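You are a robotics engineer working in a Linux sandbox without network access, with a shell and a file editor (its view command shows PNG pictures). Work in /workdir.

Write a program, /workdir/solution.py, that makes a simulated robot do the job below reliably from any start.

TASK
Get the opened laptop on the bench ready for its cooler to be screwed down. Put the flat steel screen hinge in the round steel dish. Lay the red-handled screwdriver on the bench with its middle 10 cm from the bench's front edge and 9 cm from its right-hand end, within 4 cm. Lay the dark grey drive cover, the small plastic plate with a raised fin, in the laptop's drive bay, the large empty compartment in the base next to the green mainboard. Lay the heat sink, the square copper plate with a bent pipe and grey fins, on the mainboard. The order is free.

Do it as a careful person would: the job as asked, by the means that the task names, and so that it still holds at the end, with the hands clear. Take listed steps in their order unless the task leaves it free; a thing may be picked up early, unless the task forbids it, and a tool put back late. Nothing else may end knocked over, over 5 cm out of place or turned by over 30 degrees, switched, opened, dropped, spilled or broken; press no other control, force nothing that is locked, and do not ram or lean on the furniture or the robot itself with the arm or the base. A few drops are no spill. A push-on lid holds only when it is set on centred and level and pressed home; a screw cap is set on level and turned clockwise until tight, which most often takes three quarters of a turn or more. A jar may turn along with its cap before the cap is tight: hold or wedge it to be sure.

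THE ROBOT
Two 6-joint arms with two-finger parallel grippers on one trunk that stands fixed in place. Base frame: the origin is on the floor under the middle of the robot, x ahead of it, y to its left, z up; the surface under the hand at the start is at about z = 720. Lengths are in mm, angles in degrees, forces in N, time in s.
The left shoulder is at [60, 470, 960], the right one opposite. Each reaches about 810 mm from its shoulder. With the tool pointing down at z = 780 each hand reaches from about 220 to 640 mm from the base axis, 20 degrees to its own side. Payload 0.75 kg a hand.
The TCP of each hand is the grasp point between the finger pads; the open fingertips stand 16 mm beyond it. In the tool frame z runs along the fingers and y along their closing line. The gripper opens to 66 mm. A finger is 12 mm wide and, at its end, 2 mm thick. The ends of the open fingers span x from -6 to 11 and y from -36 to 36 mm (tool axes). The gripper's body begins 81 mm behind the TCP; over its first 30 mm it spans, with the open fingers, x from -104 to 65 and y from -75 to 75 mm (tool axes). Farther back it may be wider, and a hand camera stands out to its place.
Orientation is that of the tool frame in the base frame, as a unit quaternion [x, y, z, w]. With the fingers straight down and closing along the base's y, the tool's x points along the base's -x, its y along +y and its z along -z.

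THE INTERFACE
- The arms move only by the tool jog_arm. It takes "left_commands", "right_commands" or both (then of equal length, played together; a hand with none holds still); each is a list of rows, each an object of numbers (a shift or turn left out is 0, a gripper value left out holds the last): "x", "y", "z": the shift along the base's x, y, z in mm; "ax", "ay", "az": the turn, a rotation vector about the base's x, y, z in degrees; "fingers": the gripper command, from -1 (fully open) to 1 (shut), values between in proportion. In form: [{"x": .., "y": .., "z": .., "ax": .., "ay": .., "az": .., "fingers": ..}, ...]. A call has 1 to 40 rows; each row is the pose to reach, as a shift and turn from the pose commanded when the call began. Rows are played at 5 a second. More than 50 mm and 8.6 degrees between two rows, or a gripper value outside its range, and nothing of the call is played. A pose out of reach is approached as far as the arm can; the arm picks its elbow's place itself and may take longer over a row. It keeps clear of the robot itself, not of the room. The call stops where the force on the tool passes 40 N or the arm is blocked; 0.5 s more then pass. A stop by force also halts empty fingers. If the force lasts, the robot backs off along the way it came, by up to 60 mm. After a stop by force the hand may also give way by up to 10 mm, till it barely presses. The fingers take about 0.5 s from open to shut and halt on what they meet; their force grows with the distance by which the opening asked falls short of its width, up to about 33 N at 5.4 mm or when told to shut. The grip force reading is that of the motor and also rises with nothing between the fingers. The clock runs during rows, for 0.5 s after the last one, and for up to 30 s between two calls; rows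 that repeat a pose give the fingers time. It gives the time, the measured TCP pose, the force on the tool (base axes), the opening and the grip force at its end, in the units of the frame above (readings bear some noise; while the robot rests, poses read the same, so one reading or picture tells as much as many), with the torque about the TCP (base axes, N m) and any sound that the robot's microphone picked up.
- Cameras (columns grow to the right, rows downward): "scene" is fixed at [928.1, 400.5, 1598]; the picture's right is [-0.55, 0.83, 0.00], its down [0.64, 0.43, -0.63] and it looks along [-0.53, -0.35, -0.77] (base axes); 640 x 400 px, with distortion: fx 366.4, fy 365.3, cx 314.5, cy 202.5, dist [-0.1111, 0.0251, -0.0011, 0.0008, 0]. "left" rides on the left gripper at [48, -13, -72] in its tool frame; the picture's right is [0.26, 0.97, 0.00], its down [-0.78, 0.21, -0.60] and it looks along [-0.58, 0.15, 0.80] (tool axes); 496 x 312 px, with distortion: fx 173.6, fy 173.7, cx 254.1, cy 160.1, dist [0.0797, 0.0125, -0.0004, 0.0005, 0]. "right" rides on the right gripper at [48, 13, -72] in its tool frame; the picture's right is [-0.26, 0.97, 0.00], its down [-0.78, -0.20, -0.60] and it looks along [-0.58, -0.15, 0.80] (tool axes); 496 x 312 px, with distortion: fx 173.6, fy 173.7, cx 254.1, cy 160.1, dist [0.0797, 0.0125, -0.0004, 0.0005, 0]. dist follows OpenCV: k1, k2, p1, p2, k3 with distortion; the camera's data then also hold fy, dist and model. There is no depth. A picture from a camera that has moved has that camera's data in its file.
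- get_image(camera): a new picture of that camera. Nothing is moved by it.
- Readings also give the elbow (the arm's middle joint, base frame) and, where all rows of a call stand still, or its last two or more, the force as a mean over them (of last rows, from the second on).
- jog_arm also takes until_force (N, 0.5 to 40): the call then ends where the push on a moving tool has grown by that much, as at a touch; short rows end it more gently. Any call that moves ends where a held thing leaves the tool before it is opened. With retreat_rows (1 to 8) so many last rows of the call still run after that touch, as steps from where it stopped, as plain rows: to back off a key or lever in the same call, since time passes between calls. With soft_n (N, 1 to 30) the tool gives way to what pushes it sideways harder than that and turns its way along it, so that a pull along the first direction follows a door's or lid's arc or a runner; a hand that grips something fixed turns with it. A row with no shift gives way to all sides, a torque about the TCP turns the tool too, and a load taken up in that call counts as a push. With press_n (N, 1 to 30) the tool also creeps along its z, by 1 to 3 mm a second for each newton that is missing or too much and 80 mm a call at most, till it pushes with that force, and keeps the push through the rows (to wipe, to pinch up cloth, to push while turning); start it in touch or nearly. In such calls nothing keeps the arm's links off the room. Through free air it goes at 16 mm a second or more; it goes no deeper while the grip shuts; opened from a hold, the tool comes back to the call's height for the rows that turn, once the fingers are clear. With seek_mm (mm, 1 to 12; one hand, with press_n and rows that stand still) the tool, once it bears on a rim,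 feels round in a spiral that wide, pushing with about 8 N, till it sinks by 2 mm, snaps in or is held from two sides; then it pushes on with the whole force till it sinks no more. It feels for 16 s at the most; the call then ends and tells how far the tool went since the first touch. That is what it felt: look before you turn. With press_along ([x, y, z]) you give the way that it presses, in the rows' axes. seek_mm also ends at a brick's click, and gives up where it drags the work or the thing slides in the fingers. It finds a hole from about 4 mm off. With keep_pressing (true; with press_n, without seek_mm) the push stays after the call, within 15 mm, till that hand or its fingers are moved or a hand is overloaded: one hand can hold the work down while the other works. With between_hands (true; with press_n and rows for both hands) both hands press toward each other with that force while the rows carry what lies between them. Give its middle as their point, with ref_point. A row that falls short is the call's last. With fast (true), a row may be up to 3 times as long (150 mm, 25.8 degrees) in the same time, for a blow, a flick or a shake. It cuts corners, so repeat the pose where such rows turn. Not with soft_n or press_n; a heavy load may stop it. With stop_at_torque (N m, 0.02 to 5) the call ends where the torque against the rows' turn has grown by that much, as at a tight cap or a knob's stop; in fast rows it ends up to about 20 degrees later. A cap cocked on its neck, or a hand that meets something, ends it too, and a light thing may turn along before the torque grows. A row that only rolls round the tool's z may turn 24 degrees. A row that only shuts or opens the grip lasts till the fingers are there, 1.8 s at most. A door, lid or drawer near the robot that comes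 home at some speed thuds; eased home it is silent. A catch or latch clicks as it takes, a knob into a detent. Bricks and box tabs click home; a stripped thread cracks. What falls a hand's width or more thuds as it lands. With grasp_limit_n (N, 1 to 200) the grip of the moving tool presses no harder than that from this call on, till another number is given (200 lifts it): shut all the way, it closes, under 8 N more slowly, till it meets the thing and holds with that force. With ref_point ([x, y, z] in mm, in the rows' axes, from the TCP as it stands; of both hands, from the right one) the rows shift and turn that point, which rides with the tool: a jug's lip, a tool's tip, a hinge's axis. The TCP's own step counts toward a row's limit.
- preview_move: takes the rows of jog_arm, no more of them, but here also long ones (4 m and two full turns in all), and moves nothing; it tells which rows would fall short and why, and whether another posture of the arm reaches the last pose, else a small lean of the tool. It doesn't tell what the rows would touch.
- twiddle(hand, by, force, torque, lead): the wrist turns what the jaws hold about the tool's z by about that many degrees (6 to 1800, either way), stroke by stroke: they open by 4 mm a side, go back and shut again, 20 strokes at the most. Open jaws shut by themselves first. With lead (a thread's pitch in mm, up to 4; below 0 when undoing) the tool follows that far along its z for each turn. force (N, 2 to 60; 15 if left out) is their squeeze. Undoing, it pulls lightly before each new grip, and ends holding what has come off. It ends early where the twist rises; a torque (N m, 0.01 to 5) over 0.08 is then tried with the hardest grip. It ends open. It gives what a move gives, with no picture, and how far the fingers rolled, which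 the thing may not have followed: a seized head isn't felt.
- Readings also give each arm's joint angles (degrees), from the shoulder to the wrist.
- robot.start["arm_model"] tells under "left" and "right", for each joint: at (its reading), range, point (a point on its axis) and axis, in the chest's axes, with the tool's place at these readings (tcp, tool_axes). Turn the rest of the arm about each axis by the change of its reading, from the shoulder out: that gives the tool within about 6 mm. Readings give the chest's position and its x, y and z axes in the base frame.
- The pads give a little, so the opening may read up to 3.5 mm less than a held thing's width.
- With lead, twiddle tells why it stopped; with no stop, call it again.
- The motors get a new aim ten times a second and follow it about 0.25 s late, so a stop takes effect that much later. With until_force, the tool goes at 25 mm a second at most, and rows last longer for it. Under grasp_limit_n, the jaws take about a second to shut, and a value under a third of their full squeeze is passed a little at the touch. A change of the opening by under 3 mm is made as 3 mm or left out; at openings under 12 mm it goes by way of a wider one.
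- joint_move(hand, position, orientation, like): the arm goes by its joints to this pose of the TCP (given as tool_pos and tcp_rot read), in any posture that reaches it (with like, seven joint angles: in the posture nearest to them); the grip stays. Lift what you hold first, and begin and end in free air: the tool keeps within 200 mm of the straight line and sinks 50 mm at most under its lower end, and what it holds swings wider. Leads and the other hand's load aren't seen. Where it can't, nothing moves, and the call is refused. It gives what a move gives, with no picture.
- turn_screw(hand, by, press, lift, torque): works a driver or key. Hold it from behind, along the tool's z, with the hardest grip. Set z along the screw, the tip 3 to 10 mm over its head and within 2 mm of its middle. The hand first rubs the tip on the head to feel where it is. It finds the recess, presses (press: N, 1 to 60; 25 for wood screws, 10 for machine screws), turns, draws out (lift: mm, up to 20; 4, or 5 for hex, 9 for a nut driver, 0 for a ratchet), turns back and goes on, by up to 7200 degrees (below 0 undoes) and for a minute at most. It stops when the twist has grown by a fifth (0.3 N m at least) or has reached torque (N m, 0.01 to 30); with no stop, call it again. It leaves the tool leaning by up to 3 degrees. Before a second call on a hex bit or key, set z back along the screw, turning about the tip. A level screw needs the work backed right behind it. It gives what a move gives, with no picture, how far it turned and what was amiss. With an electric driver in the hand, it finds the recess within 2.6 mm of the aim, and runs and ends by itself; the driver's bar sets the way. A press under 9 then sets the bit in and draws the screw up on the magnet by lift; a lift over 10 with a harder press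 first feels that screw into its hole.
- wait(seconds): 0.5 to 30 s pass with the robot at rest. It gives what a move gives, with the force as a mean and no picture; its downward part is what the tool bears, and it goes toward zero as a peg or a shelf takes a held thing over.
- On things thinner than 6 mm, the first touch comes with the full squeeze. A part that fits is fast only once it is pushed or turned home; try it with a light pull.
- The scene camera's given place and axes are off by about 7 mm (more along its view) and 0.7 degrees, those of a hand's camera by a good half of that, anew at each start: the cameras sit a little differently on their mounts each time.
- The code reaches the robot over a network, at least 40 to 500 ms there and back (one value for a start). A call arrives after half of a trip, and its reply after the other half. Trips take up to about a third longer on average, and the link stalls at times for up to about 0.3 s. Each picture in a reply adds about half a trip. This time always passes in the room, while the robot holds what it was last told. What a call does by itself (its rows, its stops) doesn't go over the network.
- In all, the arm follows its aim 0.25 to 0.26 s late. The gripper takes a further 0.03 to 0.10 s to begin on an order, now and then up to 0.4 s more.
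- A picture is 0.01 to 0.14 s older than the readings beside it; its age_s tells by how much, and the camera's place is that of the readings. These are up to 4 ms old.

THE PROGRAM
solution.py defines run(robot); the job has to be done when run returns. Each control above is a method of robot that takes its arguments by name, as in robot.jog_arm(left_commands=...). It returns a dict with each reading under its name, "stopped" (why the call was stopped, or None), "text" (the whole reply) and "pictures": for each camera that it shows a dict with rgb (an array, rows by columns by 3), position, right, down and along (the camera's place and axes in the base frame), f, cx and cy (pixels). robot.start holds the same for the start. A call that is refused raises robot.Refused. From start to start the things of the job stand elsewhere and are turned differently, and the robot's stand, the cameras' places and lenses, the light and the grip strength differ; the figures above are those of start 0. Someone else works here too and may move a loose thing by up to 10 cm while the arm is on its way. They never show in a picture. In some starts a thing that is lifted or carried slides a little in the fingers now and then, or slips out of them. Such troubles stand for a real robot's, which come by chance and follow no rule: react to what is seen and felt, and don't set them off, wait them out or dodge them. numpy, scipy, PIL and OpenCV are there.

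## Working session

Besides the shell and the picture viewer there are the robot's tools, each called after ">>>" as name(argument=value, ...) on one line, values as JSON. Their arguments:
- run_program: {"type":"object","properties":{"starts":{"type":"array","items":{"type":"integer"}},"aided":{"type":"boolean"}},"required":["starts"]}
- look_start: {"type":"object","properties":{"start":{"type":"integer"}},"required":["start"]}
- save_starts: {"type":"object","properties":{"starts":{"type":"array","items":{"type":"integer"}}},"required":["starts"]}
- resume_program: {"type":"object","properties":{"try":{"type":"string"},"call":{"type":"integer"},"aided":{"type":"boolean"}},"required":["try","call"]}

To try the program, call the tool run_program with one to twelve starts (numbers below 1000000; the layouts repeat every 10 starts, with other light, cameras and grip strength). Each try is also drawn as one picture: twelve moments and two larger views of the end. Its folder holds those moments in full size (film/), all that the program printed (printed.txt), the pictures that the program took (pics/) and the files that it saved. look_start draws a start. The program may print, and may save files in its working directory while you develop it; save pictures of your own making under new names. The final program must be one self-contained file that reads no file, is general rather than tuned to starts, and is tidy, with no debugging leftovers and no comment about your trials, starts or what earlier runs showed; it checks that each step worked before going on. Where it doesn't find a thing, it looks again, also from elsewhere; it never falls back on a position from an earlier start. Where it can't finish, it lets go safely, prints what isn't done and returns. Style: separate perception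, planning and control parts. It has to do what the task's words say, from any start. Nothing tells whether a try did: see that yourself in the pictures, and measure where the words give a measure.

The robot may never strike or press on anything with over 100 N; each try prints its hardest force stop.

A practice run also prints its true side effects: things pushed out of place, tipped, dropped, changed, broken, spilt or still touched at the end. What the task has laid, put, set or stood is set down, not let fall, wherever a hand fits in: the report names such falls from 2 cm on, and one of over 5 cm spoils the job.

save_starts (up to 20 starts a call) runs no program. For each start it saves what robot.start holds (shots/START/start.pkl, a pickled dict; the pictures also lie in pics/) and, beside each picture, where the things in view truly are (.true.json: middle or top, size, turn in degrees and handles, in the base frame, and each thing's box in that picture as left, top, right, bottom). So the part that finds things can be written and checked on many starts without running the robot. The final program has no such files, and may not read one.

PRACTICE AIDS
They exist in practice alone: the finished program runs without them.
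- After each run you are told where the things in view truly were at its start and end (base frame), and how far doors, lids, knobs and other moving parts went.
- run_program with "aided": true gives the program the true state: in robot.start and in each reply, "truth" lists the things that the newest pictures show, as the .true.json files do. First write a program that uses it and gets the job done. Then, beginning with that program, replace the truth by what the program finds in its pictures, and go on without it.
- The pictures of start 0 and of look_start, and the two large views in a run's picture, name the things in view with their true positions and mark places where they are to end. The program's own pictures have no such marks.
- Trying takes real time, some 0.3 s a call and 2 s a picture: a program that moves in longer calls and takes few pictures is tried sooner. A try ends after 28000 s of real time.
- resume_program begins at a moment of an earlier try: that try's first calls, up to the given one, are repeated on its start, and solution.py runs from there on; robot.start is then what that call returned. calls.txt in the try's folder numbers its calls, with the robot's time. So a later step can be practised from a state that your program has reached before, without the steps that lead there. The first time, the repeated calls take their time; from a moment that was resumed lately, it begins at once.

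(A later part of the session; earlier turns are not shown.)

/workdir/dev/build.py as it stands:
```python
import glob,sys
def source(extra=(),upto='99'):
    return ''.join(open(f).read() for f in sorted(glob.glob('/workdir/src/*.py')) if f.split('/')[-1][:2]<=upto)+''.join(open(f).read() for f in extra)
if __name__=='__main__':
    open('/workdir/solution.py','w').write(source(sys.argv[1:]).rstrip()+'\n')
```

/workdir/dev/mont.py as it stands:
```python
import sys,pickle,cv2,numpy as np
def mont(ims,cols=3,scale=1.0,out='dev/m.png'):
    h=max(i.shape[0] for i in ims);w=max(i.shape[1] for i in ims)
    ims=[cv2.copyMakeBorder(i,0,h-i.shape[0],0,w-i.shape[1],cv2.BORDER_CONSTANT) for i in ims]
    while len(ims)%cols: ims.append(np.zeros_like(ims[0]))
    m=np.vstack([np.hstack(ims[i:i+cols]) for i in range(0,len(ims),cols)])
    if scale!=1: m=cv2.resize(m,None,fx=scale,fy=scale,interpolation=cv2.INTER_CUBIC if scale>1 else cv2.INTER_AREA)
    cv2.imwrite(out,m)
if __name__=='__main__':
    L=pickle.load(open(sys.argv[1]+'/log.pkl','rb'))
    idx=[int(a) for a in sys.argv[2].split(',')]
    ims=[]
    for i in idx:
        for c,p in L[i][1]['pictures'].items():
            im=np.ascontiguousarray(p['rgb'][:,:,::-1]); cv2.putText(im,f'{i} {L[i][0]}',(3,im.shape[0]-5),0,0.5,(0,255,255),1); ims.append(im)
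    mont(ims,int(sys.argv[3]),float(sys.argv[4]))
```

```bash
cd /workdir/src; cat 21_things.py 22_room.py 51_tasks.py; cat ../dev/q.sh; cat ../dev/dbg.py
```

```text
class Tint(NamedTuple):
    """How much each step across a part's outline counts, and the limits of its colour."""
    redder: float = 0.0
    darker: float = 0.0
    brighter: float = 0.0
    bluer: float = 0.0
    least_red: float = -9.0
    most_red: float = 9.0
    lightest: float = -9.0
    darkest: float = 9.0
    least_blue: float = -30.0
    most_blue: float = 30.0


RED, COPPER = Tint(redder=0.7, least_red=0.6), Tint(redder=2, brighter=0.7, least_red=0.25)
DARK, GREY = Tint(darker=1), Tint(redder=1, darker=1.5, lightest=0.3)
NEUTRAL = Tint(least_red=-0.4, most_red=0.6, darkest=2.6, least_blue=-2.8, most_blue=1.5)
STEEL = Tint(darker=2, brighter=2, least_red=-0.4, darkest=2)
PLASTIC = NEUTRAL._replace(darker=1.3, bluer=0.9, lightest=0.2, darkest=3.5,
                           least_blue=-0.5, most_blue=1.8)
PALE_LEAF = NEUTRAL._replace(darker=1.2, brighter=1.2, bluer=-1.2, least_blue=-1.4, most_blue=0.7)
WARM_LEAF = NEUTRAL._replace(brighter=0.8, bluer=-1.2, most_blue=-0.5)
BARREL = NEUTRAL._replace(darker=1, bluer=-0.8, lightest=0.6, darkest=9, least_blue=-5, most_blue=0)


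@dataclass
class Part:
    """A convex body, its tint, and how much its outline counts."""
    corners: np.ndarray
    tint: Tint
    weight: float = 1.0


@dataclass
class Grip:
    """Where the fingertips go in a thing's frame, the tool's yaw, and the thing's width there.

    On letting go the fingers open by the gap on each side. Finesse tells how badly the grip
    bears a tool that is rolled or twisted.
    """
    point: tuple
    yaw: float
    width: float
    gap: float = FINGER_GAP
    is_round: bool = False
    finesse: float = 1.0
    cost: float = 0.0

    @property
    def loose(self):
        return self.width + 2 * self.gap


@dataclass(eq=False)
class Thing:
    """Parts in a frame that lies under the thing's middle, and what helps to find them.

    Luck is what a match of the outline gains by chance among the laptop's parts. Grain is the step
    of a search, which tries tilts up to the steepest, and a hand's camera looks from the viewing
    distance. The window is a patch that shows where its outlines overlap, as a floor does through a
    rim. The face is a grid of points of one even tone. The underside is a second look.
    """
    name: str
    parts: list
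    grips: tuple = ()
    luck: float = 0.0
    grain: float = 3.0
    viewing: float = 220.0
    steepest: int = 30
    window: tuple = ()
    face: np.ndarray = None
    underside: "Thing" = None
    is_round: bool = False

    @property
    def looks(self):
        return (self, self.underside) if self.underside else (self,)

    @cached_property
    def corners(self):
        return np.vstack([part.corners for part in self.parts])

    def bodies(self, place):
        return [transform(place, part.corners) for part in self.parts]

    @cached_property
    def block(self):
        low, high = self.corners.min(0), self.corners.max(0)
        if self.is_round:
            return Block(pose((low + high) / 2), (0, 0, high[2]), high[0])
        return Block(pose((low + high) / 2), tuple(high - low))


def hinge():
    warm_leaf = ([(32.7, 15), (21.7, -22.4), (10.8, -12.7), (13.6, 1.2), (17.6, 6.5), (27.3, 14.4)],
                 [(17.6, 6.5), (13.6, 1.2), (4.8, 3.8), (5.8, 7.3)])
    pale_leaf = ([(-0.1, 21.8), (-0.1, 11.3), (-12.9, 9.6), (-19.5, 16.5), (-13.9, 21.8)],
                 [(-12.9, 9.6), (-14.8, -1.8), (-25.8, -1.8), (-27.9, 8.5), (-19.5, 16.5)],
                 [(-19.5, 16.5), (-21, 8.5), (-32.9, 8.5), (-32.9, 16.5)])
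    parts = [Part(rod((2.8, 22.2, 3.6), (2.8, 12, 3.6), 3.1), BARREL, 4),
             Part(rod((2.8, 12, 3.6), (2.8, 4.1, 3.6), 1.8), PALE_LEAF),
             *(Part(prism(piece, 0.5, 1.7), WARM_LEAF) for piece in warm_leaf),
             *(Part(prism(piece, 0.5, 1.7), PALE_LEAF) for piece in pale_leaf)]
    thing = Thing("hinge", parts, (Grip((2, 13.1, 2), 0, 18.3, finesse=3),), luck=0.08, grain=1.5,
                  viewing=175, steepest=70)
    over = pose((5.6, 0, 7.2), (0, 180, 0))
    turned = [replace(part, corners=transform(over, part.corners)) for part in parts]
    return replace(thing, underside=replace(thing, parts=turned))


def drive_cover():
    foot, flange = rectangle(-8.8, -31, 81.3, 3), rectangle(6, -28.3, 88, 8.5)
    parts = [Part(prism(rectangle(-8.8, 0, 81.3, 65), 0, 2.5), PLASTIC),
             Part(np.vstack([at_height(foot, 0), prism(flange, 23, 26)]), PLASTIC)]
    face = plane_grid(pose((-9, 0, 2.5)), 35, 25, 5)
    grips = tuple(Grip((x, -28.3, 11), 0, 8.5, cost=cost)
                  for x, cost in ((-3, 0), (-33, 20), (22, 20)))
    return Thing("drive cover", parts, grips, face=face)


def heat_sink():
    bends = at_height([(-9, -34), (21, -33.5), (34, -31), (42, -25.5), (46.5, -15), (48.5, 3)], 3.5)
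    parts = [Part(prism(rectangle(-31.5, -34.5, 45, 45), 0, 5), COPPER),
             Part(prism(rectangle(49, 30, 28, 54), 0, 12), GREY)]
    parts += [Part(rod(start, end, 3.2), COPPER) for start, end in zip(bends, bends[1:])]
    grips = (Grip((49, 14, 1.5), 90, 28), Grip((-22, -34.5, -1), 0, 45, cost=15),
             Grip((15, -33.5, -1), 0, 6.4, is_round=True, cost=15))
    return Thing("heat sink", parts, grips)


def screwdriver():
    sections = [(0.5, 6), (6, 7.5), (18, 5.3), (32, 9.3), (66, 9.3), (73, 5)]
    parts = [Part(rod((x0, 0, 9.3), (x1, 0, 9.3), r0, r1), RED)
             for (x0, r0), (x1, r1) in zip(sections, sections[1:])]
    parts.append(Part(rod((-72, 0, 8), (0.5, 0, 9), 2), DARK))
    grips = tuple(Grip((x, 0, 0.5), 0, width, gap=5, is_round=True, cost=cost)
                  for x, width, cost in ((40, 18, 0), (60, 18, 8), (12, 13, 15), (-25, 4, 35)))
    return Thing("screwdriver", parts, grips)


DISH_FLOOR = 14.5


def screw_dish():
    def ring(radius, z):
        return at_height(circle(radius, 36), z)

    bowl = Part(np.vstack([ring(52, 0), ring(65, DISH_FLOOR), ring(74.5, 42)]), STEEL)
    window = [Part(ring(62.5, DISH_FLOOR), STEEL), Part(ring(70, 42), STEEL)]
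    grips = tuple(Grip((x, y, 31), np.degrees(np.arctan2(y, x)) + 90, 5) for x, y in circle(71, 12))
    return Thing("dish", [bowl], grips, viewing=250, window=window, is_round=True)


HINGE, COVER, SINK = hinge(), drive_cover(), heat_sink()
SCREWDRIVER, DISH = screwdriver(), screw_dish()

# A finger in the tool's frame, with y counted from its pad.
FINGER = np.array([(-2.3, 0, 16), (-2.3, 2.7, 16), (7.3, 0, 16), (7.3, 2.7, 16), (-29.3, 7.5, -58),
                   (-17.3, 34.8, -58), (24.3, 7.5, -58), (22.3, 34.8, -58)])
KNUCKLE = rod((21.9, 6.6, -51.4), (21.9, 47.8, -51.4), 7)
FINGERTIP = np.array([2.5, 0, 16])
FULL_OPENING = 66.0


def both_fingers(part, opening):
    return [(part + (0, opening / 2, 0)) * (1, side, 1) for side in (-1, 1)]


# Balls that cover the hand: the middle in the tool's frame, the radius, and the finger it rides on.
HAND_BALLS = np.array([
    (2.5, 2, 11, 5.5, 1), (1.5, 5, 0, 9, 1), (1, 9, -14, 13, 1), (0, 14, -32, 19, 1),
    (-2, 22, -55, 27, 1), (-1, 20, -87, 33, 0), (-14, 55, -90, 23, 0), (12, 55, -90, 23, 0),
    (50, 13, -80, 21, 0), (-60, 0, -115, 32, 0), (-92, 0, -115, 32, 0), (0, 0, -125, 36, 0),
    (0, 0, -165, 36, 0), (0, 0, -205, 40, 0)])
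HAND_BALLS = np.unique(np.vstack([HAND_BALLS, HAND_BALLS * (1, -1, 1, 1, -1)]), axis=0)


class Room:
    """Where the laptop, the bench and the loose things are, as far as that is known."""

    def __init__(self, laptop):
        self.laptop, self.bench, self.dish_home, self.places = laptop, None, None, {}

    def heights(self, points, thing=None):
        """How high over the bench a thing lies whose middle is over these points."""
        heights = np.where(BAY.on(self.laptop).beside(points) < 0, BAY_Z,
                           BOARD_Z * (LAPTOP_BASE.on(self.laptop).beside(points) < 0))
        if thing is DISH or DISH not in self.places:
            return heights
        return np.where(DISH.block.on(self.places[DISH]).beside(points) < -12, DISH_FLOOR, heights)

    def laid(self, thing, place):
        """The thing's pose, lying flat on what is under this one."""
        return levelled(place, BENCH_Z + self.heights(place[:3, 3], thing))

    def is_on_laptop(self, place):
        return LAPTOP_BASE.on(self.laptop).beside(place[:3, 3]) < 0

    def is_askew(self, thing):
        return tilt_of(self.places[thing]) > 0.01

    def may_lie(self, thing, points):
        """Tells over which points a thing's middle can be."""
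        possible = np.ones(points.shape[:-1], bool)
        if self.bench is not None:
            possible = transform(inverse(self.bench), points)[..., :2].min(-1) > 0
        if thing is DISH:
            possible &= LAPTOP_BASE.on(self.laptop).beside(points) > 50
        return possible

    def fixed_blocks(self):
        """What the hands must never touch."""
        fixtures = [] if self.bench is None else [block.on(self.bench) for block in BENCH_FIXTURES]
        return [ROBOT_SLAB, LAPTOP_LID.on(self.laptop), START_BUTTON.on(self.laptop), *fixtures]

    def distances(self, points, without=None, hollow=False):
        """How far points are from the fixed blocks, and from the low things but for one.

        If hollow, only the walls of the dish, the laptop's base and its bay count.
        """
        low = [thing.block.on(place).distance(points, hollow and thing is DISH)
               for thing, place in self.places.items() if thing is not without]
        low += [block.on(self.laptop).distance(points, hollow) for block in (LAPTOP_BASE, BAY)]
        fixed = [block.distance(points) for block in self.fixed_blocks()]
        return np.array([np.min(fixed, 0), np.min(low, 0)])


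# ======================================================================================
# Planning: where the things are to go
# ======================================================================================

class Task:
    """One thing to move: goals() lists poses with their costs, is_done() judges a place.

    Another task may have to prepare the goal. After a mishap the thing's pose is in doubt.
    """

    thing, wording = None, ""

    def __init__(self, room, preparation=None):
        self.room, self.preparation, self.failed_plans = room, preparation, []
        self.is_in_doubt = self.has_fallen = False


class HingeIntoDish(Task):
    thing, wording = HINGE, "the hinge is not in the dish"

    def goals(self):
        floor = raised(self.room.places[DISH], DISH_FLOOR)
        return [(place, 0) for place in floor @ yaw_turns(30)]

    def is_done(self, place):
        return DISH in self.room.places and apart(place, self.room.places[DISH]) < 45


class CoverIntoBay(Task):
    thing, wording = COVER, "the drive cover is not in the drive bay"

    def goals(self):
        # Off the middle, so that the finger outside the fin has room.
        return [(self.room.laptop @ flat_pose(*BAY.frame[:2, 3], yaw, BAY_Z) @ pose((4, 6, 0)), 0)
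                for yaw in (90, -90)]

    def is_done(self, place):
        plate = transform(place, COVER.parts[0].corners)
        return BAY.on(self.room.laptop).beside(plate).max() < 2


class SinkOntoBoard(Task):
    thing, wording = SINK, "the heat sink is not on the mainboard"

    def goals(self):
        # The plate goes over the socket and the fins onto the bare strip of board beside it.
        from_plate = pose(-SINK.parts[0].corners.mean(0) * (1, 1, 0))
        return [(self.room.laptop @ flat_pose(-18, -112, yaw, BOARD_Z) @ from_plate, abs(yaw - 48))
                for yaw in (43, 48, 53)]

    def is_done(self, place):
        plate, fins = (transform(inverse(self.room.laptop) @ place, part.corners.mean(0))
                       for part in SINK.parts[:2])
        board = BOARD_OUTLINE.astype(np.float32)
        return all(cv2.pointPolygonTest(board, (x, y), True) > 5 for x, y, _ in (plate, fins))


def screwdriver_spot(room):
    return room.bench @ pose((100, 90, 0))


def shifts_within(*radii):
    return at_height(np.vstack([(0, 0), *(circle(radius, 16) for radius in radii)]), 0)


SCREWDRIVER_AXIS = at_height([(x, 0) for x in range(-72, 73, 12)], 9)
DISH_BERTH = 76.0  # from the dish's middle to the axis of a screwdriver that lies under its rim


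class ScrewdriverToCorner(Task):
    """Its goals leave room for the dish where it is, and where it will have to end."""

    thing, wording = SCREWDRIVER, "the screwdriver is not at its place"

    def goals(self):
        spot, home = screwdriver_spot(self.room), self.room.dish_home[:3, 3]
        away = home - spot[:3, 3]
        last_dish = home + np.clip(DISH_BERTH - norm(away), 0, 32) * away / max(norm(away), 1e-6)
        turns = yaw_turns(15)
        places = (spot @ pose(shifts_within(8, 14, 18, 22, 26))[:, None] @ turns).reshape(-1, 4, 4)
        axes = transform(places, SCREWDRIVER_AXIS)
        clearance = self.room.distances(axes, SCREWDRIVER).min((0, 2)) - 9
        inside_edges = transform(inverse(self.room.bench), axes)[..., :2].min((1, 2))
        wants = 12 - clearance, 15 - inside_edges, DISH_BERTH - norm(axes - last_dish).min(1)
        costs = (apart(places, spot) / 7) ** 2 + 2 * np.maximum(wants, 0).sum(0)
        costs[clearance < 0] = np.inf
        best_shifts = np.argsort(costs.reshape(-1, len(turns)), axis=0)[:2]
        chosen = (best_shifts * len(turns) + np.arange(len(turns))).T.ravel()
        return [(places[index], costs[index]) for index in chosen if np.isfinite(costs[index])]

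    def is_done(self, place):
        return apart(place, screwdriver_spot(self.room)) < 31 and place[2, 3] < BENCH_Z + 5


class DishAside(Task):
    """The dish makes way for the hand that lays the screwdriver."""

    thing = DISH

    def goals(self):
        shifts = shifts_within(20, 35, 50, 65, 80, 95)
        places = shifted(self.room.dish_home, shifts)
        costs = norm(shifts) + 4 * (102 - apart(places, screwdriver_spot(self.room))).clip(0)
        costs += 0.9 * (125 - self.room.distances(places[:, :3, 3], DISH).min(0)).clip(0)
        return [(places[np.argmin(costs)], 0)]

    def is_done(self, place):
        return apart(place, screwdriver_spot(self.room)) > 86


class DishAtHome(Task):
    """The dish ends as near to where it first stood as the screwdriver allows."""

    thing, wording = DISH, "the dish is not back at its place"

    def goals(self):
        shifts = shifts_within(8, 16, 24, 30, 34, 38)
        places, costs = shifted(self.room.dish_home, shifts), norm(shifts)
        if SCREWDRIVER in self.room.places:
            axis = transform(self.room.places[SCREWDRIVER], SCREWDRIVER_AXIS)
            costs += 3 * (DISH_BERTH - norm(places[:, None, :3, 3] - axis).min(1)).clip(0)
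        return [(places[np.argmin(costs)], 0)]

    def is_done(self, place):
        return apart(place, self.room.dish_home) < 43


#!/bin/bash
# short report of a run: q.sh 030
for d in /workdir/runs/$1_*; do echo "== $(basename $d)"; grep "PRINT\|gone? [a-z ]* True\|NONE" $d/dbg.txt | cut -c1-${2:-130}; done


# ---- dev only
import pickle, time, traceback
np.set_printoptions(suppress=True, precision=1, linewidth=200)
LOG=[]; EV=[]; TRUTH={}; JOB=[]; VERBOSE=False
TN={'hinge':'steel screen hinge','drive cover':'grey drive cover','heat sink':'copper heat sink','screwdriver':'red screwdriver','dish':'screw dish'}
class Proxy:
    def __init__(s,r): s._r=r; s.start=r.start; LOG.append(dict(r.start))
    def __getattr__(s,name):
        f=getattr(s._r,name)
        if not callable(f) or isinstance(f,type): return f
        def g(**kw):
            if JOB: LOG[-1]['state']=snapshot(JOB[0])
            rep=f(**kw); d=dict(rep); d['call']=(name,kw); LOG.append(d)
            for t in d.get('truth') or []: TRUTH[t['name']]=(len(LOG)-1,t)
            return rep
        return g
def snapshot(j):
    c=j.eyes.calibration; r=j.room
    return copy.deepcopy(dict(errors=c.errors,mounts=c.mounts,claptop=c.laptop,scene=j.eyes.scene_laptop,laptop=r.laptop,bench=r.bench,home=r.dish_home,
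        places={t.name:p for t,p in r.places.items()},lead={h:a.lead for h,a in j.arms.items()},parked=j.parked,command={h:a.command for h,a in j.arms.items()},
        readings={k:v for k,v in j.link.readings.items() if k not in ('pictures','truth','text','arm_model')}))
def restore(j,s):
    c=j.eyes.calibration; r=j.room
    c.errors,c.mounts,c.laptop,j.eyes.scene_laptop,r.laptop,r.bench=(s[k] for k in ('errors','mounts','claptop','scene','laptop','bench'))
    r.places={t:s['places'][t.name] for t in (HINGE,COVER,SINK,SCREWDRIVER,DISH) if t.name in s['places']}
    for h in HANDS: j.arms[h].lead=s['lead'][h]; j.planners[h].field_of_view=j.eyes.field_of_view(h)
    r.dish_home=s.get('home'); j.parked=s['parked']; j.link.readings=s['readings']
    for h,a in j.arms.items(): a.command=s['command'][h] if 'command' in s else a.readings+a.lead-a.sag_and_play(a.readings)[0]
def tr(thing):
    i,t=TRUTH.get(TN[thing.name],(None,None))
    if t is None: return ''
    return f" T{'' if i==len(LOG)-1 else '(old)'} {np.array(t['centre'])} y{t['yaw']+(90 if thing is HINGE else 0):.0f} t{t['tilt']} z{t['foot_top_z'][0]}"
SAID=[]
def say(*a): SAID.append(' '.join(map(str,(f'[{len(LOG)-1}]',*a))))
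_print=print
def print(*a): say('PRINT',*a); _print(*a)
def fp(p): return 'None' if p is None else f'{p[:3,3]} y{yaw_of(p):.0f} t{tilt_of(p):.0f}'
def ev(kind,**k):
    if 'picture' in k:
        p=k.pop('picture'); k.update(frame=p.frame,hand=p.hand,joints=p.joints,pic=p.index,clear=np.packbits(p.clear>0.5))
    EV.append(dict(kind=kind,call=len(LOG)-1,**k))
def wrap_method(cls,name,after):
    f=getattr(cls,name)
    def g(self,*a,**k):
        r=f(self,*a,**k); after(self,r,*a,**k); return r
    setattr(cls,name,g)
wrap_method(Job,'__init__',lambda self,r,*a: JOB.append(self))
def _hp(self,r,*a): r.index=len(LOG)-1
wrap_method(Eyes,'hand_picture',_hp); wrap_method(Eyes,'scene_picture',_hp)
LAST=[]
wrap_method(Eyes,'candidates',lambda self,r,*a: LAST.extend(r))
wrap_method(Eyes,'recheck',lambda self,r,*a: LAST.append(r))
def _cand(self,thing,picture,centre,reach,place,word):
    best=[s for s in LAST if place is not None and s.place is place][:1]; rest=sorted([s for s in LAST if place is None or apart(s.place,place)>10 or abs(yaw_of(inverse(s.place)@place))>20],key=lambda s:-s.score); LAST.clear()
    ev('cand',thing=thing.name,picture=picture,centre=centre,reach=reach,found=[(s.place,s.quality,s.share) for s in best+rest],result=place,laptop=self.room.laptop,places={t.name:p for t,p in self.room.places.items()})
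    say(word,thing.name,(fp(place)+f' q{best[0].quality:.2f} s{best[0].share:.2f}') if best else 'NONE',f'next q{rest[0].quality:.2f} s{rest[0].share:.2f}' if rest else '',tr(thing))
wrap_method(Eyes,'find',lambda self,r,thing,picture,centre,reach=130: _cand(self,thing,picture,centre,reach,r,'find'))
wrap_method(Eyes,'guesses',lambda self,r,thing,picture,*a: _cand(self,thing,picture[-1],None,0,r[0] if r else None,'guess'))
def _askew(r,thing,pictures,centre,reach,coarse):
    for n,p in enumerate(pictures): ev('askew',thing=thing.name,picture=p,n=n+1,centre=centre,reach=reach,coarse=coarse,look=r and thing.looks.index(r.look),found=[(r.place,r.quality,r.share)] if r else [])
    say('askew',thing.name,reach,(fp(r.place)+f' q{r.quality:.2f} s{r.share:.2f} look{thing.looks.index(r.look)}') if r else 'NONE',tr(thing))
wrap_method(Eyes,'askew_sighting',lambda self,r,*a: _askew(r,*a))
def _gone(self,r,thing,picture,slack):
    s=LAST[-1]; LAST.clear(); ev('gone',thing=thing.name,picture=picture,found=[(s.place,s.quality,s.share)]); say('gone?',thing.name,r,f'q{s.quality:.2f} s{s.share:.2f} d{apart(s.place,self.room.places[thing]):.0f}',tr(thing))
wrap_method(Eyes,'is_gone',_gone)
_tipped=Eyes.has_tipped
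def _ht(thing,picture,tool,hold):
    t0=time.process_time(); r=_tipped(thing,picture,tool,hold); t1=time.process_time()
    ev('tipped',thing=thing.name,picture=picture,tool=tool,hold=hold,found=[(tool@inverse(hold),0,0)]); say('tipped?',thing.name,r,f'{t1-t0:.1f}s',tr(thing)); return r
Eyes.has_tipped=staticmethod(_ht)
def _fb(self,r,pictures,others):
    for p in pictures: ev('bench',picture=p,laptop=self.room.laptop)
    T={t['name']:t for t in LOG[0].get('truth') or []}
    c=self.calibration
    say('bench',len(pictures),r and fp(self.room.bench),'laptop',fp(self.room.laptop),'T',T and T['opened laptop']['centre'],[(c.mount(h)-c.given_mounts[h])[:3,3] for h in HANDS],[c.errors[h][6:9] for h in HANDS])
wrap_method(Eyes,'find_bench',_fb)
def _cal(self,r,pictures):
    if not r: say('no board',pictures[-1].hand,len(pictures))
wrap_method(Eyes,'calibrate',_cal)
def _plan(self,r,task,place):
    z=r.hold[:3,2]; say('plan',task.thing.name,r.hand,f'w{r.grip.width}',f'cost {r.cost:.1f} lean {np.degrees(np.arcsin(-r.reach[2,0])):.0f} roll {np.degrees(np.arcsin(r.reach[2,1])):.0f} goal',fp(inverse(self.room.laptop)@r.goal))
    self.thing=task.thing; self.hand=r.hand
wrap_method(Job,'plan',_plan)
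def note(self,what,plan,target):
    a=self.arms[plan.hand]; miss=a.miss(target)
    say(what,f'open {a.opening} miss {miss} f {self.link.readings[plan.hand+"_contact_force"]}'); ev(what,thing=plan.thing.name,opening=a.opening,laptop=self.room.laptop,miss=miss)
def _lower(self,r,target): say('lowered',f'open {self.opening} miss {self.miss(target)} f {self.link.readings[self.hand+"_contact_force"]}')
wrap_method(Arm,'lower',_lower)
wrap_method(Arm,'set_fingers',lambda self,r,o: say('fingers',round(o),self.opening))
wrap_method(Job,'drag',lambda self,r,plan: note(self,'dragged',plan,plan.goal@plan.hold))
_follow=Arm.follow
def follow(self,path,*a,**k):
    q0=self.joints; l0=self.lead
    try: _follow(self,path,*a,**k)
    finally:
        if VERBOSE: say('  f',self.hand[0],'aim',transform(self.chain.forward(path[-1]),FINGERTIP),'miss',self.miss(self.chain.forward(path[-1])),'f',self.link.readings[self.hand+'_contact_force'])
        ev('follow',hand=self.hand,q0=q0,lead=l0,path=path,q1=self.joints,force=self.link.readings[self.hand+'_contact_force'])
Arm.follow=follow
_run=run
def run(robot):
    t0=time.process_time()
    try: _run(Proxy(robot))
    except Exception: traceback.print_exc(); print(traceback.format_exc())
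    finally:
        print('calls',len(LOG),'pics',sum('pictures' in d and bool(d['pictures']) for d in LOG),'cpu',round(time.process_time()-t0))
        pickle.dump((LOG,EV),open('log.pkl','wb')); open('dbg.txt','w').write('\n'.join(SAID)+'\n')
```

```bash
cd /workdir/src; cat 32_outline.py 60_arm.py; cat ../dev/ed.py
```

```text
# ======================================================================================
# Perception: things by their outlines
# ======================================================================================

UNSEEN = 0.15  # the contrast that a search takes for granted where an outline is not in view


class Outline:
    """Points on a thing's outline as seen from the eye, in its own frame; thin parts weigh less."""

    def __init__(self, thing, eye, spacing):
        view = self.view_axes(eye, thing.corners.mean(0))

        def flat(points):
            local = (points - eye) @ view
            return local[:, :2] / local[:, 2:]

        rows = []
        for parts, overlap in ((thing.parts, False), (thing.window, True)):
            hulls = [part.corners[convex_order(flat(part.corners))] for part in parts]
            for hull, part in zip(hulls, parts):
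                points, normals = self.along_edges(hull, eye, spacing)
                shown = np.ones(len(points), bool)
                for other in hulls:
                    if other is not hull:
                        shown &= inside(flat(other), flat(points + 0.8 * normals)) == overlap
                depth = -np.einsum("pck,pk->pc", part.corners - points[:, None], normals).min(1) / 2
                tints, weights = np.tile(part.tint, (len(points), 1)), np.clip(depth / 6, 0.3, 1)
                rows.append(np.c_[points, normals, tints, depth, weights * part.weight][shown])
        rows = np.vstack(rows)
        self.points, self.normals, self.tints, self.depth = np.hsplit(rows[:, :-1], [3, 6, -1])
        self.weights = rows[:, -1]
        self.thing, self.spacing, self.distance = thing, spacing, norm(eye)

    @property
    def full_weight(self):
        """What the whole outline should weigh; seen edge-on, a thing shows only a share of it."""
        return max(self.weights.sum(), 0.8 * weight_from_above(self.thing) / self.spacing)

    @staticmethod
    def view_axes(eye, middle):
        along = (middle - eye) / norm(middle - eye)
        right = np.cross(np.eye(3)[np.argmin(np.abs(along))], along)
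        right /= norm(right)
        return np.transpose([right, np.cross(along, right), along])

    @staticmethod
    def along_edges(hull, eye, spacing):
        """Evenly spread points on a closed line, and their outward normals across the view."""
        edges = np.roll(hull, -1, 0) - hull
        normals = np.cross(edges, hull - eye)
        lengths = norm(normals) / norm(hull - eye)
        marks = np.arange(spacing / 2, lengths.sum(), spacing)
        edge = np.searchsorted(np.cumsum(lengths), marks)
        share = 1 - (np.cumsum(lengths)[edge] - marks) / lengths[edge]
        points = hull[edge] + share[:, None] * edges[edge]
        return points, normals[edge] / norm(normals[edge])[:, None]

    def inner(self, gap):
        return self.points - np.minimum(gap, self.depth) * self.normals

    def contrast(self, picture, places, gap):
        """For each pose, the sum of the contrasts across the outline and the points in view."""
        gap = max(gap, 1.1 * self.distance / picture.focal[0])
        (inner, inner_seen), (outer, outer_seen) = (
            picture.sample(transform(places, side), picture.tints)
            for side in (self.inner(gap), self.points + gap * self.normals))
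        seen = (inner_seen & outer_seen) * self.weights
        return (tint_contrast(inner, outer, self.tints.T) * seen).sum(-1), seen.sum(-1)


@cache
def weight_from_above(thing):
    return Outline(thing, np.array([0, 0, 400.0]), 1.0).weights.sum()


def tint_contrast(inner, outer, tint):
    """How well the colours on both sides of an outline bear out a tint: up to 1."""
    tint = Tint(*np.float32(tint))
    redder, darker, bluer = np.moveaxis(inner - outer, -1, 0)
    steps = [np.where(weight != 0, weight * step, -0.5)
             for weight, step in zip(tint, (redder, darker, -darker, bluer))]
    redness, darkness, blueness = np.moveaxis(inner, -1, 0)
    # Glare makes red and yellow things pale.
    glare = np.maximum(-darkness, 0)
    within = ((redness + glare > tint.least_red) & (redness < tint.most_red)
              & (darkness > tint.lightest) & (darkness < tint.darkest)
              & (blueness > tint.least_blue) & (blueness - 1.5 * glare < tint.most_blue))
    return np.where(within, np.tanh(np.max(steps, 0)), -0.2)


def inside(polygon, points):
    """Which points lie in an anticlockwise convex polygon."""
    edges, offsets = np.roll(polygon, -1, 0) - polygon, points[:, None] - polygon
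    return (edges[:, 0] * offsets[..., 1] > edges[:, 1] * offsets[..., 0]).all(1)


@dataclass
class Sighting:
    """A pose, the mean contrast along its outline there, and the share of that which is in view."""
    look: Thing
    place: np.ndarray
    quality: float
    share: float

    @property
    def score(self):
        return self.quality * self.share + 0.3 * (1 - self.share)

    def counts(self, strictness=1.0):
        return self.score > strictness * 0.52 and self.share > min(strictness, 1) ** 4 * 0.6


def ranked(sightings):
    return sorted(sightings, key=lambda seen: -seen.score)


def best_of(sightings):
    return max(sightings, key=lambda seen: seen.score, default=None)


def refine(thing, pictures, place, spread, spacing=2.5, pull=0.002):
    """The best pose near the given one; spread is the doubt along and about the thing's axes."""
    def match(places, guess, gap):
        outlines = [Outline(thing, transform(inverse(guess), picture.frame[:3, 3]), spacing)
                    for picture in pictures]
        sums, counts = np.sum([outline.contrast(picture, places, gap)
                               for outline, picture in zip(outlines, pictures)], 0)
        total = sum(outline.full_weight for outline in outlines)
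        return Sighting(thing, guess, sums / np.maximum(counts, 1), counts / total)

    random = np.random.default_rng(0)
    spread = np.asarray(spread, float)
    mean, shape, guess = np.zeros(6), np.eye(6), place
    for gap in spread[:3].max() * 0.62 ** np.arange(8):
        draws = mean + random.normal(size=(140, 6)) @ shape.T * (spread > 0)
        scores = match(place @ pose(*np.hsplit(draws * spread, 2)), guess, gap).score
        best = draws[np.argsort(pull * (draws ** 2).sum(1) - scores)[:14]]
        scatter = 0.8 * (best - mean).T @ (best - mean) / len(best)
        shape = np.linalg.cholesky(scatter + 0.15 * shape @ shape.T)
        mean = best.mean(0)
        guess = place @ pose(*np.split(mean * spread, 2))
    sighting = match(guess, guess, 1.0)
    if thing.face is not None:
        face = transform(guess, thing.face)
        sighting.quality -= np.mean([unevenness(picture, face) for picture in pictures])
    return sighting


def refine_flat(thing, picture, place):
    spread = (thing.grain, thing.grain, 0, 0, 0, 0 if thing.is_round else 4)
    return refine(thing, [picture], place, spread)


def refine_tilted(thing, pictures, place, doubt):
    return refine(thing, pictures, place, doubt * np.array([5, 5, 7, 10, 10, 5]), 4 * doubt)


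def unevenness(picture, grid):
    """The share of a grid's points that differ in tone from their neighbours, beyond a few."""
    tints, seen = picture.sample(grid, picture.tints)
    steps = [np.diff(np.where(seen, tints[..., 1], np.nan), axis=axis).ravel() for axis in (0, 1)]
    steps = np.abs(np.concatenate(steps))
    return max((steps > 0.35).sum() / (np.isfinite(steps).sum() + 1) - 0.1, 0)


def match_maps(thing, picture, area, turns):
    """For each turn of a thing, the contrast along its outline at each point of a level area."""
    step, gap = thing.grain, 1.3 * thing.grain
    margin = int(1.3 * norm(thing.corners).max() / step)
    rows, columns = area.shape[:2]
    middle = area.mean((0, 1))
    eye = picture.frame[:3, 3] - middle

    @cache
    def layer(height):
        halves = (np.array([rows, columns]) / 2 + margin) * step
        grid = plane_grid(raised(pose(middle), height), *halves, step)
        return grid, *picture.sample(grid, picture.tints)

    @cache
    def edges(height, tint, direction):
        grid, inner, inner_seen = layer(height)
        beside = grid + at_height(circle(2 * gap, 12)[direction], 0)
        outer, outer_seen = picture.sample(beside, picture.tints)
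        contrast = tint_contrast(inner, outer, tint)
        return np.where(inner_seen & outer_seen, contrast, UNSEEN).astype(np.float32)

    @cache
    def outline_from(*direction):
        return Outline(thing, np.multiply(direction, norm(eye) / norm(direction)), 2.2 * step)

    maps = np.zeros((len(turns), rows, columns), np.float32)
    for scores, turn in zip(maps, turns):
        outline = outline_from(*np.round(4 * eye @ turn[:3, :3] / norm(eye)))
        points, normals = transform(turn, outline.inner(gap)), transform(turn, outline.normals)
        heights = 20 * np.round(points[:, 2:] / 20)
        points += (heights - points[:, 2:]) * eye / eye[2]
        offsets = np.clip(np.round(points / step).astype(int) + margin, 0, 2 * margin)
        directions = np.round(np.arctan2(normals[:, 1], normals[:, 0]) * 6 / np.pi).astype(int) % 12
        marks = offsets, heights, outline.tints, directions, outline.weights
        for (row, column, _), (height,), tint, direction, weight in zip(
                *(values.tolist() for values in marks)):
            contrast = edges(height, tuple(tint), direction)
            cv2.scaleAdd(contrast[row:row + rows, column:column + columns], weight, scores, scores)
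        scores += UNSEEN * (outline.full_weight - outline.weights.sum())
        scores /= outline.full_weight
    return maps


def best_places(maps, points, turns, count):
    """The poses with the highest scores that differ in place or turn."""
    places = []
    while len(places) < count and maps.max() > 0.2:
        index, row, column = best = np.unravel_index(np.argmax(maps), maps.shape)
        places.append(shifted(turns[index], points(*best)))
        similar = norm(turn_of(turns @ turns[index].T)) < 40
        maps[similar, max(row - 10, 0):row + 11, max(column - 10, 0):column + 11] = -np.inf
    return places


def search_flat(thing, picture, area, allowed):
    """The likeliest poses of a thing that lies flat on the allowed points of the area."""
    turns = yaw_turns(360 if thing.is_round else 7.5)
    maps = np.where(allowed, match_maps(thing, picture, area, turns), -np.inf)
    return best_places(maps, lambda _, row, column: area[row, column], turns, 3)


def search_tilted(thing, pictures, area):
    """The likeliest poses, by all these views, of a thing that lies anyhow near the area."""
    rings = [circle(angle, angle // 4 + 1) for angle in range(0, thing.steepest, 22)]
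    tilts = pose(turn=at_height(np.vstack(rings), 0))
    turns = (tilts[:, None] @ yaw_turns(12)).reshape(-1, 4, 4)
    views = [match_maps(thing, picture, area, turns) for picture in pictures]
    promising = np.argsort(sum(maps.max((1, 2)) for maps in views))[-250:]
    turns = turns[promising]
    views = [(maps[promising], picture.frame[:3, 3] - area[0, 0])
             for maps, picture in zip(views, pictures)]

    def seen_on_area(maps, eye, rise):
        for axis, size in enumerate(area.shape[:2]):
            foot = eye[axis] / thing.grain
            indices = foot + (np.arange(size) - foot) * eye[2] / (eye[2] - rise)
            maps = maps.take(indices.round().astype(int), axis + 1, mode="clip")
        return maps

    best, rises = np.zeros_like(views[0][0]), np.zeros(views[0][0].shape, np.int8)
    lowest = area[0, 0, 2] + transform(turns, thing.corners)[..., 2].min(1)
    for rise in range(-16, 21, 4):
        scores = sum(seen_on_area(*view, rise) for view in views) / len(views)
        scores[lowest + rise < BENCH_Z - 8] = 0
        rises[scores > best] = rise
        best = np.maximum(best, scores)
    return best_places(best, lambda *index: area[index[1:]] + (0, 0, rises[index]), turns, 4)


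# ======================================================================================
# Control
# ======================================================================================

class Link:
    """The robot's calls, with its newest readings."""

    def __init__(self, robot):
        self.robot, self.start, self.readings = robot, robot.start, robot.start

    def call(self, name, **arguments):
        try:
            reply = getattr(self.robot, name)(**arguments)
        except self.robot.Refused as refusal:
            raise Trouble(f"{name} was refused: {refusal}") from refusal
        if "left_tool_pos" in reply:
            self.readings = reply
        return reply

    def tool(self, hand):
        frame = pose(self.readings[hand + "_tool_pos"])
        frame[:3, :3] = Rotation.from_quat(self.readings[hand + "_tcp_rot"]).as_matrix()
        return frame

    def joints(self, hand):
        return np.array(self.readings[hand + "_joint angles"])[Chain.MOVING]

    def opening(self, hand):
        return self.readings[hand + "_gripper_width"]


class Arm:
    """Moves one hand to true poses; each joint's command leads by its sag and its play."""

    PLAY = np.array([0.15, 0.45, 0.45, 0.15, 0.24, 0.2])
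    PLAY_PER_LEVER = np.array([0, 0.0011, 0, 0, 0, 0])
    SAG_PER_LEVER = 0.0024
    STILL = np.array([0.04, 0.05, 0.06, 0.12, 0.12, 0.3])
    LEAST_REVERSAL = np.array([0, 0.5, 1.5, 0, 0, 0])
    LONG_TRAVEL = 0.8

    def __init__(self, link, hand, calibration):
        self.link, self.hand, self.calibration = link, hand, calibration
        self.chain = calibration.chains[hand]
        self.rest = self.chain.posture(tool_down((240, self.chain.points[0, 1], 1000)))[0][0]
        self.lead = np.zeros(6)
        self.command = self.readings - self.sag_and_play(self.readings)[0]

    @property
    def readings(self):
        return self.link.joints(self.hand)

    @property
    def joints(self):
        return self.readings + self.calibration.offsets(self.hand)

    @property
    def tool(self):
        return self.chain.forward(self.joints)

    @property
    def opening(self):
        return self.link.opening(self.hand)

    @property
    def is_empty(self):
        return self.opening < 0.4

    @property
    def push(self):
        return self.link.readings[self.hand + "_contact_force"][2]

    def miss(self, target):
        """Where the fingertips are, from where they would be at this pose."""
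        return transform(self.tool, FINGERTIP) - transform(target, FINGERTIP)

    def sag_and_play(self, joints):
        tools, points, axes = self.chain.links(joints)
        hand = tools[0, :3, 3] - 100 * tools[0, :3, 2]
        levers = (np.cross(hand - points[0], (0, 0, -1)) * axes[0]).sum(1)
        return self.SAG_PER_LEVER * levers, self.PLAY + self.PLAY_PER_LEVER * np.abs(levers)

    def send(self, commands, opening):
        """Plays commanded postures as rows of one call."""
        commands = [self.command, *commands]
        tools = self.chain.forward(commands)
        sizes = np.maximum(norm(np.diff(tools[:, :3, 3], axis=0)) / 48,
                           norm(turn_of(tools[1:] @ inverse(tools[:-1]))) / 8.3)
        legs = zip(commands, commands[1:], sizes.astype(int) + 2)
        targets = self.chain.forward(np.vstack([np.linspace(*leg)[1:] for leg in legs]))
        changes = np.hstack([targets[:, :3, 3] - tools[0, :3, 3],
                             turn_of(targets @ inverse(tools[0]))])
        rows = [dict(zip(("x", "y", "z", "ax", "ay", "az"), change)) for change in changes.tolist()]
        if opening is not None:
            for row in rows:
                row["fingers"] = float(np.clip(1 - 2 * opening / FULL_OPENING, -1, 1))
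        reply = self.link.call("jog_arm", **{self.hand + "_commands": rows})
        if reply["stopped"]:
            self.command, self.lead = self.readings, np.zeros(6)
            raise Trouble(f"the {self.hand} hand {reply['stopped']}")
        self.command = commands[-1]

    def follow(self, path, opening=None):
        """Goes through a path of true postures."""
        offsets = self.calibration.offsets(self.hand)
        for part in np.array_split(path - offsets, (len(path) - 1) // 24 + 1):
            last, lead, travel, commands = self.readings, self.lead, np.zeros(6), []
            bias = self.command - (last + lead - self.sag_and_play(last)[0])
            for joints in part:
                sag, play = self.sag_and_play(joints)
                steps = np.where(np.abs(joints - last) > self.STILL, joints - last, 0)
                last, travel = last + steps, np.where(steps * travel < 0, 0, travel) + steps
                anew = (steps != 0) & ((steps * lead <= 0) | (np.abs(travel) > self.LONG_TRAVEL))
                lead = np.where(anew, play * np.sign(steps), lead)
                commands.append(last + lead - sag + bias)
            self.send(commands, opening)
            # A joint that came some way has taken up its play; the others show it by their miss.
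            lag = last - self.readings
            self.lead = lead + np.where(np.abs(travel) > self.LONG_TRAVEL, 0, lag)

    def move(self, target, step=15.0, opening=None):
        """Goes along a straight line to a pose that is near.

        Shoulder and elbow jump when they turn back, so the wrist does such small steps for them.
        """
        start = self.joints
        end = self.chain.solve(target, start)[0][0]
        free = ((end - start) * self.lead >= 0) | (np.abs(end - start) >= self.LEAST_REVERSAL)
        path = self.chain.line(start, end, step)
        if not free.all():
            ends, misses = self.chain.solve(target, start, free, lever=30)
            path = np.linspace(start, ends[0] if misses[0] < 1.2 else end, len(path) + 1)[1:]
        self.follow(path, opening)

    def lower(self, target):
        """Goes down to a pose in short steps, till it is there or bears on something."""
        bearing = np.clip(self.push, 4, 9) + 5
        for _ in range(16):
            height = self.miss(target)[2]
            if height < 2.3 or self.push > bearing:
                break
            self.move(raised(target, max(height - 5, min(height - 1.5, 3))))

    def set_fingers(self, opening):
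        """Opens or shuts the fingers while the joints go slack, so that the hand stops pushing."""
        self.send([self.command - self.lead] * 5, opening)
        self.lead = np.zeros(6)


def sub(p,*pairs):
    p=p if '/' in p else '/workdir/src/'+p+'.py'; s=open(p).read()
    for a,b in zip(pairs[::2],pairs[1::2]):
        assert s.count(a)==1,(p,a,s.count(a)); s=s.replace(a,b)
    open(p,'w').write(s)
def between(p,a,b,new):
    """replaces from the start of a up to the start of b (None: the end)"""
    p=p if '/' in p else '/workdir/src/'+p+'.py'; s=open(p).read()
    assert s.count(a)==1,(p,a,s.count(a)); i=s.index(a); j=len(s) if b is None else s.index(b,i+1)
    open(p,'w').write(s[:i]+new+s[j:])
```

```bash
cd /workdir/dev; cat lib.py; cat t110.py | head -40; ls /workdir/runs | tail -30; df -h /workdir | tail -1
```

```text
import os
os.environ.setdefault('OMP_NUM_THREADS','1'); os.environ.setdefault('OPENBLAS_NUM_THREADS','1')
import pickle,time,json,glob,sys
from build import source
open(f'/tmp/_sol{os.getpid()}.py','w').write(source()); os.system(f'cp /tmp/_sol{os.getpid()}.py /workdir/dev/.s{os.getpid()}; mv /workdir/dev/.s{os.getpid()} /workdir/dev/_sol.py; rm /tmp/_sol{os.getpid()}.py')
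from _sol import *
from mont import mont
cv2.setNumThreads(1)
np.set_printoptions(suppress=True,linewidth=200,precision=2)
def load(run): return pickle.load(open(f'/workdir/runs/{run}/log.pkl','rb'))
def u8(a): return np.ascontiguousarray(np.clip(a,0,255).astype(np.uint8)[:,:,::-1])
THINGS={t.name:t for t in (HINGE,COVER,SINK,SCREWDRIVER,DISH)}
TN={'hinge':'steel screen hinge','drive cover':'grey drive cover','heat sink':'copper heat sink','screwdriver':'red screwdriver','dish':'screw dish'}
def evpic(LOG,e):
    d=LOG[e['pic']]['pictures']; p=Picture(list(d.values())[0],e['hand'],e['joints']); p.frame=e['frame']
    p.clear=np.unpackbits(e['clear'])[:p.clear.size].reshape(p.clear.shape).astype(np.float32); p.index=e['pic']; return p
def truth_at(LOG,i,name):
    for t in LOG[i].get('truth') or []:
        if t['name']==TN.get(name,name): return t
def overlay(p,items,label='',k=1):
    im=cv2.resize(u8(p.rgb),None,fx=k,fy=k,interpolation=cv2.INTER_CUBIC)
    for (th,place),col in zip(items,[(0,255,255),(255,0,255),(255,255,0),(0,0,255)]*3):
        o=Outline(th,transform(inverse(place),p.frame[:3,3]),4)
        for u in p.project(transform(place,o.points)):
            if np.abs(u).max()<3000: cv2.circle(im,tuple(((u+0.5)*k-0.5).round().astype(int).tolist()),1 if k>1 else 0,col,-1)
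    cv2.putText(im,f'{p.index} {label}',(3,im.shape[0]-6),0,0.55,(0,255,255),2); return im
class FakeLink(Link):
    def __init__(s,LOG): s.LOG=LOG; s.start=s.readings=LOG[0]; s.i=0
    def at(s,i):
        s.i=i; s.readings=[d for d in s.LOG[:i+1] if 'left_tool_pos' in d][-1]
    def call(s,name,**k): return s.LOG[s.i]
def eyes_at(LOG,i):
    """Eyes with the state logged after call i"""
    link=FakeLink(LOG); st=LOG[0]
    E=Eyes(link,{h:Chain(st['arm_model'][h],st['chest position']) for h in HANDS}); set_state(E,LOG,i)
    def pic(i):
        link.at(i); cam=LOG[i]['call'][1]['camera']; p=E.scene_picture() if cam=='scene' else E.hand_picture(cam); p.index=i; return p
    return E,pic
def set_state(E,LOG,i):
    s=next(LOG[k]['state'] for k in list(range(i,len(LOG)))+list(range(i,0,-1)) if 'state' in LOG[k]); c=E.calibration; r=E.room
    c.errors,c.mounts,c.laptop,E.scene_laptop,r.laptop,r.bench=(s[k] for k in ('errors','mounts','claptop','scene','laptop','bench'))
    r.places={THINGS[n]:p for n,p in s['places'].items()}
def stage(o):
    E=Eyes.__new__(Eyes); E.room=r=Room(o['laptop']); r.bench=o['bench']
    r.places[DISH]=o['T']['dish'][0]
    for n,(p,z,t) in o['T'].items():
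        q=r.laid(THINGS[n],p)
        if abs(q[2,3]-z)<8: r.places[THINGS[n]]=q
    p=Picture(o['data'],o['hand']); p.frame=o['frame']; p.index=o['i']; E.hide_fingers(p,o['tool'],o['opening']); p.hide(LAPTOP_LID.on(r.laptop).corners,0)
    if o['opening']<60:
        for n,(q,z,t) in o['T'].items():
            if THINGS[n] not in r.places:
                for part in THINGS[n].parts: p.hide(transform(levelled(q,z),part.corners),5)
    return E,p
def gname(r,pl,th):
    return {0:'bench',3:'bay',14.5:'dish',15.5:'board'}[pl[2,3]-720]
# after-lift pictures: scores of the pivot angles
from lib import *
ims=[]
def scores(th,p,tool,hold):
    out=[]
    for a in (0,-60,-45,-30,-15,15,30,45,60):
        s=refine_tilted(th,[p],tool@pose(turn=(0,a,0))@inverse(hold),0.6); out.append(s)
    return out
for f in sorted(sum((glob.glob(f'/workdir/runs/{a}*/log.pkl') for a in sys.argv[1:]),[])):
    LOG,EV=pickle.load(open(f,'rb'))
    for e in EV:
        if e['kind']!='tipped': continue
        th=THINGS[e['thing']]; p=evpic(LOG,e); S=scores(th,p,e['tool'],e['hold']); t=truth_at(LOG,e['pic'],th.name)
        print(f.split('/')[3],e['pic'],f'{th.name[:6]:6}',f'q{S[0].quality:.2f} s{S[0].share:.2f} |',' '.join(f'{s.score:.2f}' for s in S),'T',t and (t['tilt'],t['foot_top_z']),flush=True)
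        ims.append(overlay(p,[(th,e['tool']@inverse(e['hold'])),(th,best_of(S).place)],f.split('/')[3][-3:],0.8))
mont(ims[:20],4,1,'m.png')
031_start172
031_start173
031_start174
032_start1000
032_start1001
032_start1002
032_start1003
032_start1004
032_start1005
032_start1006
032_start1007
032_start1008
032_start1009
033_start1006
034_start1006
035_start1006
036_start1006
037_start176
037_start178
037_start184
038_start180
038_start181
038_start182
038_start183
038_start185
038_start186
038_start187
038_start189
038_start196
038_start246
/dev/vda        252G  6.7G   75G   9% /
```

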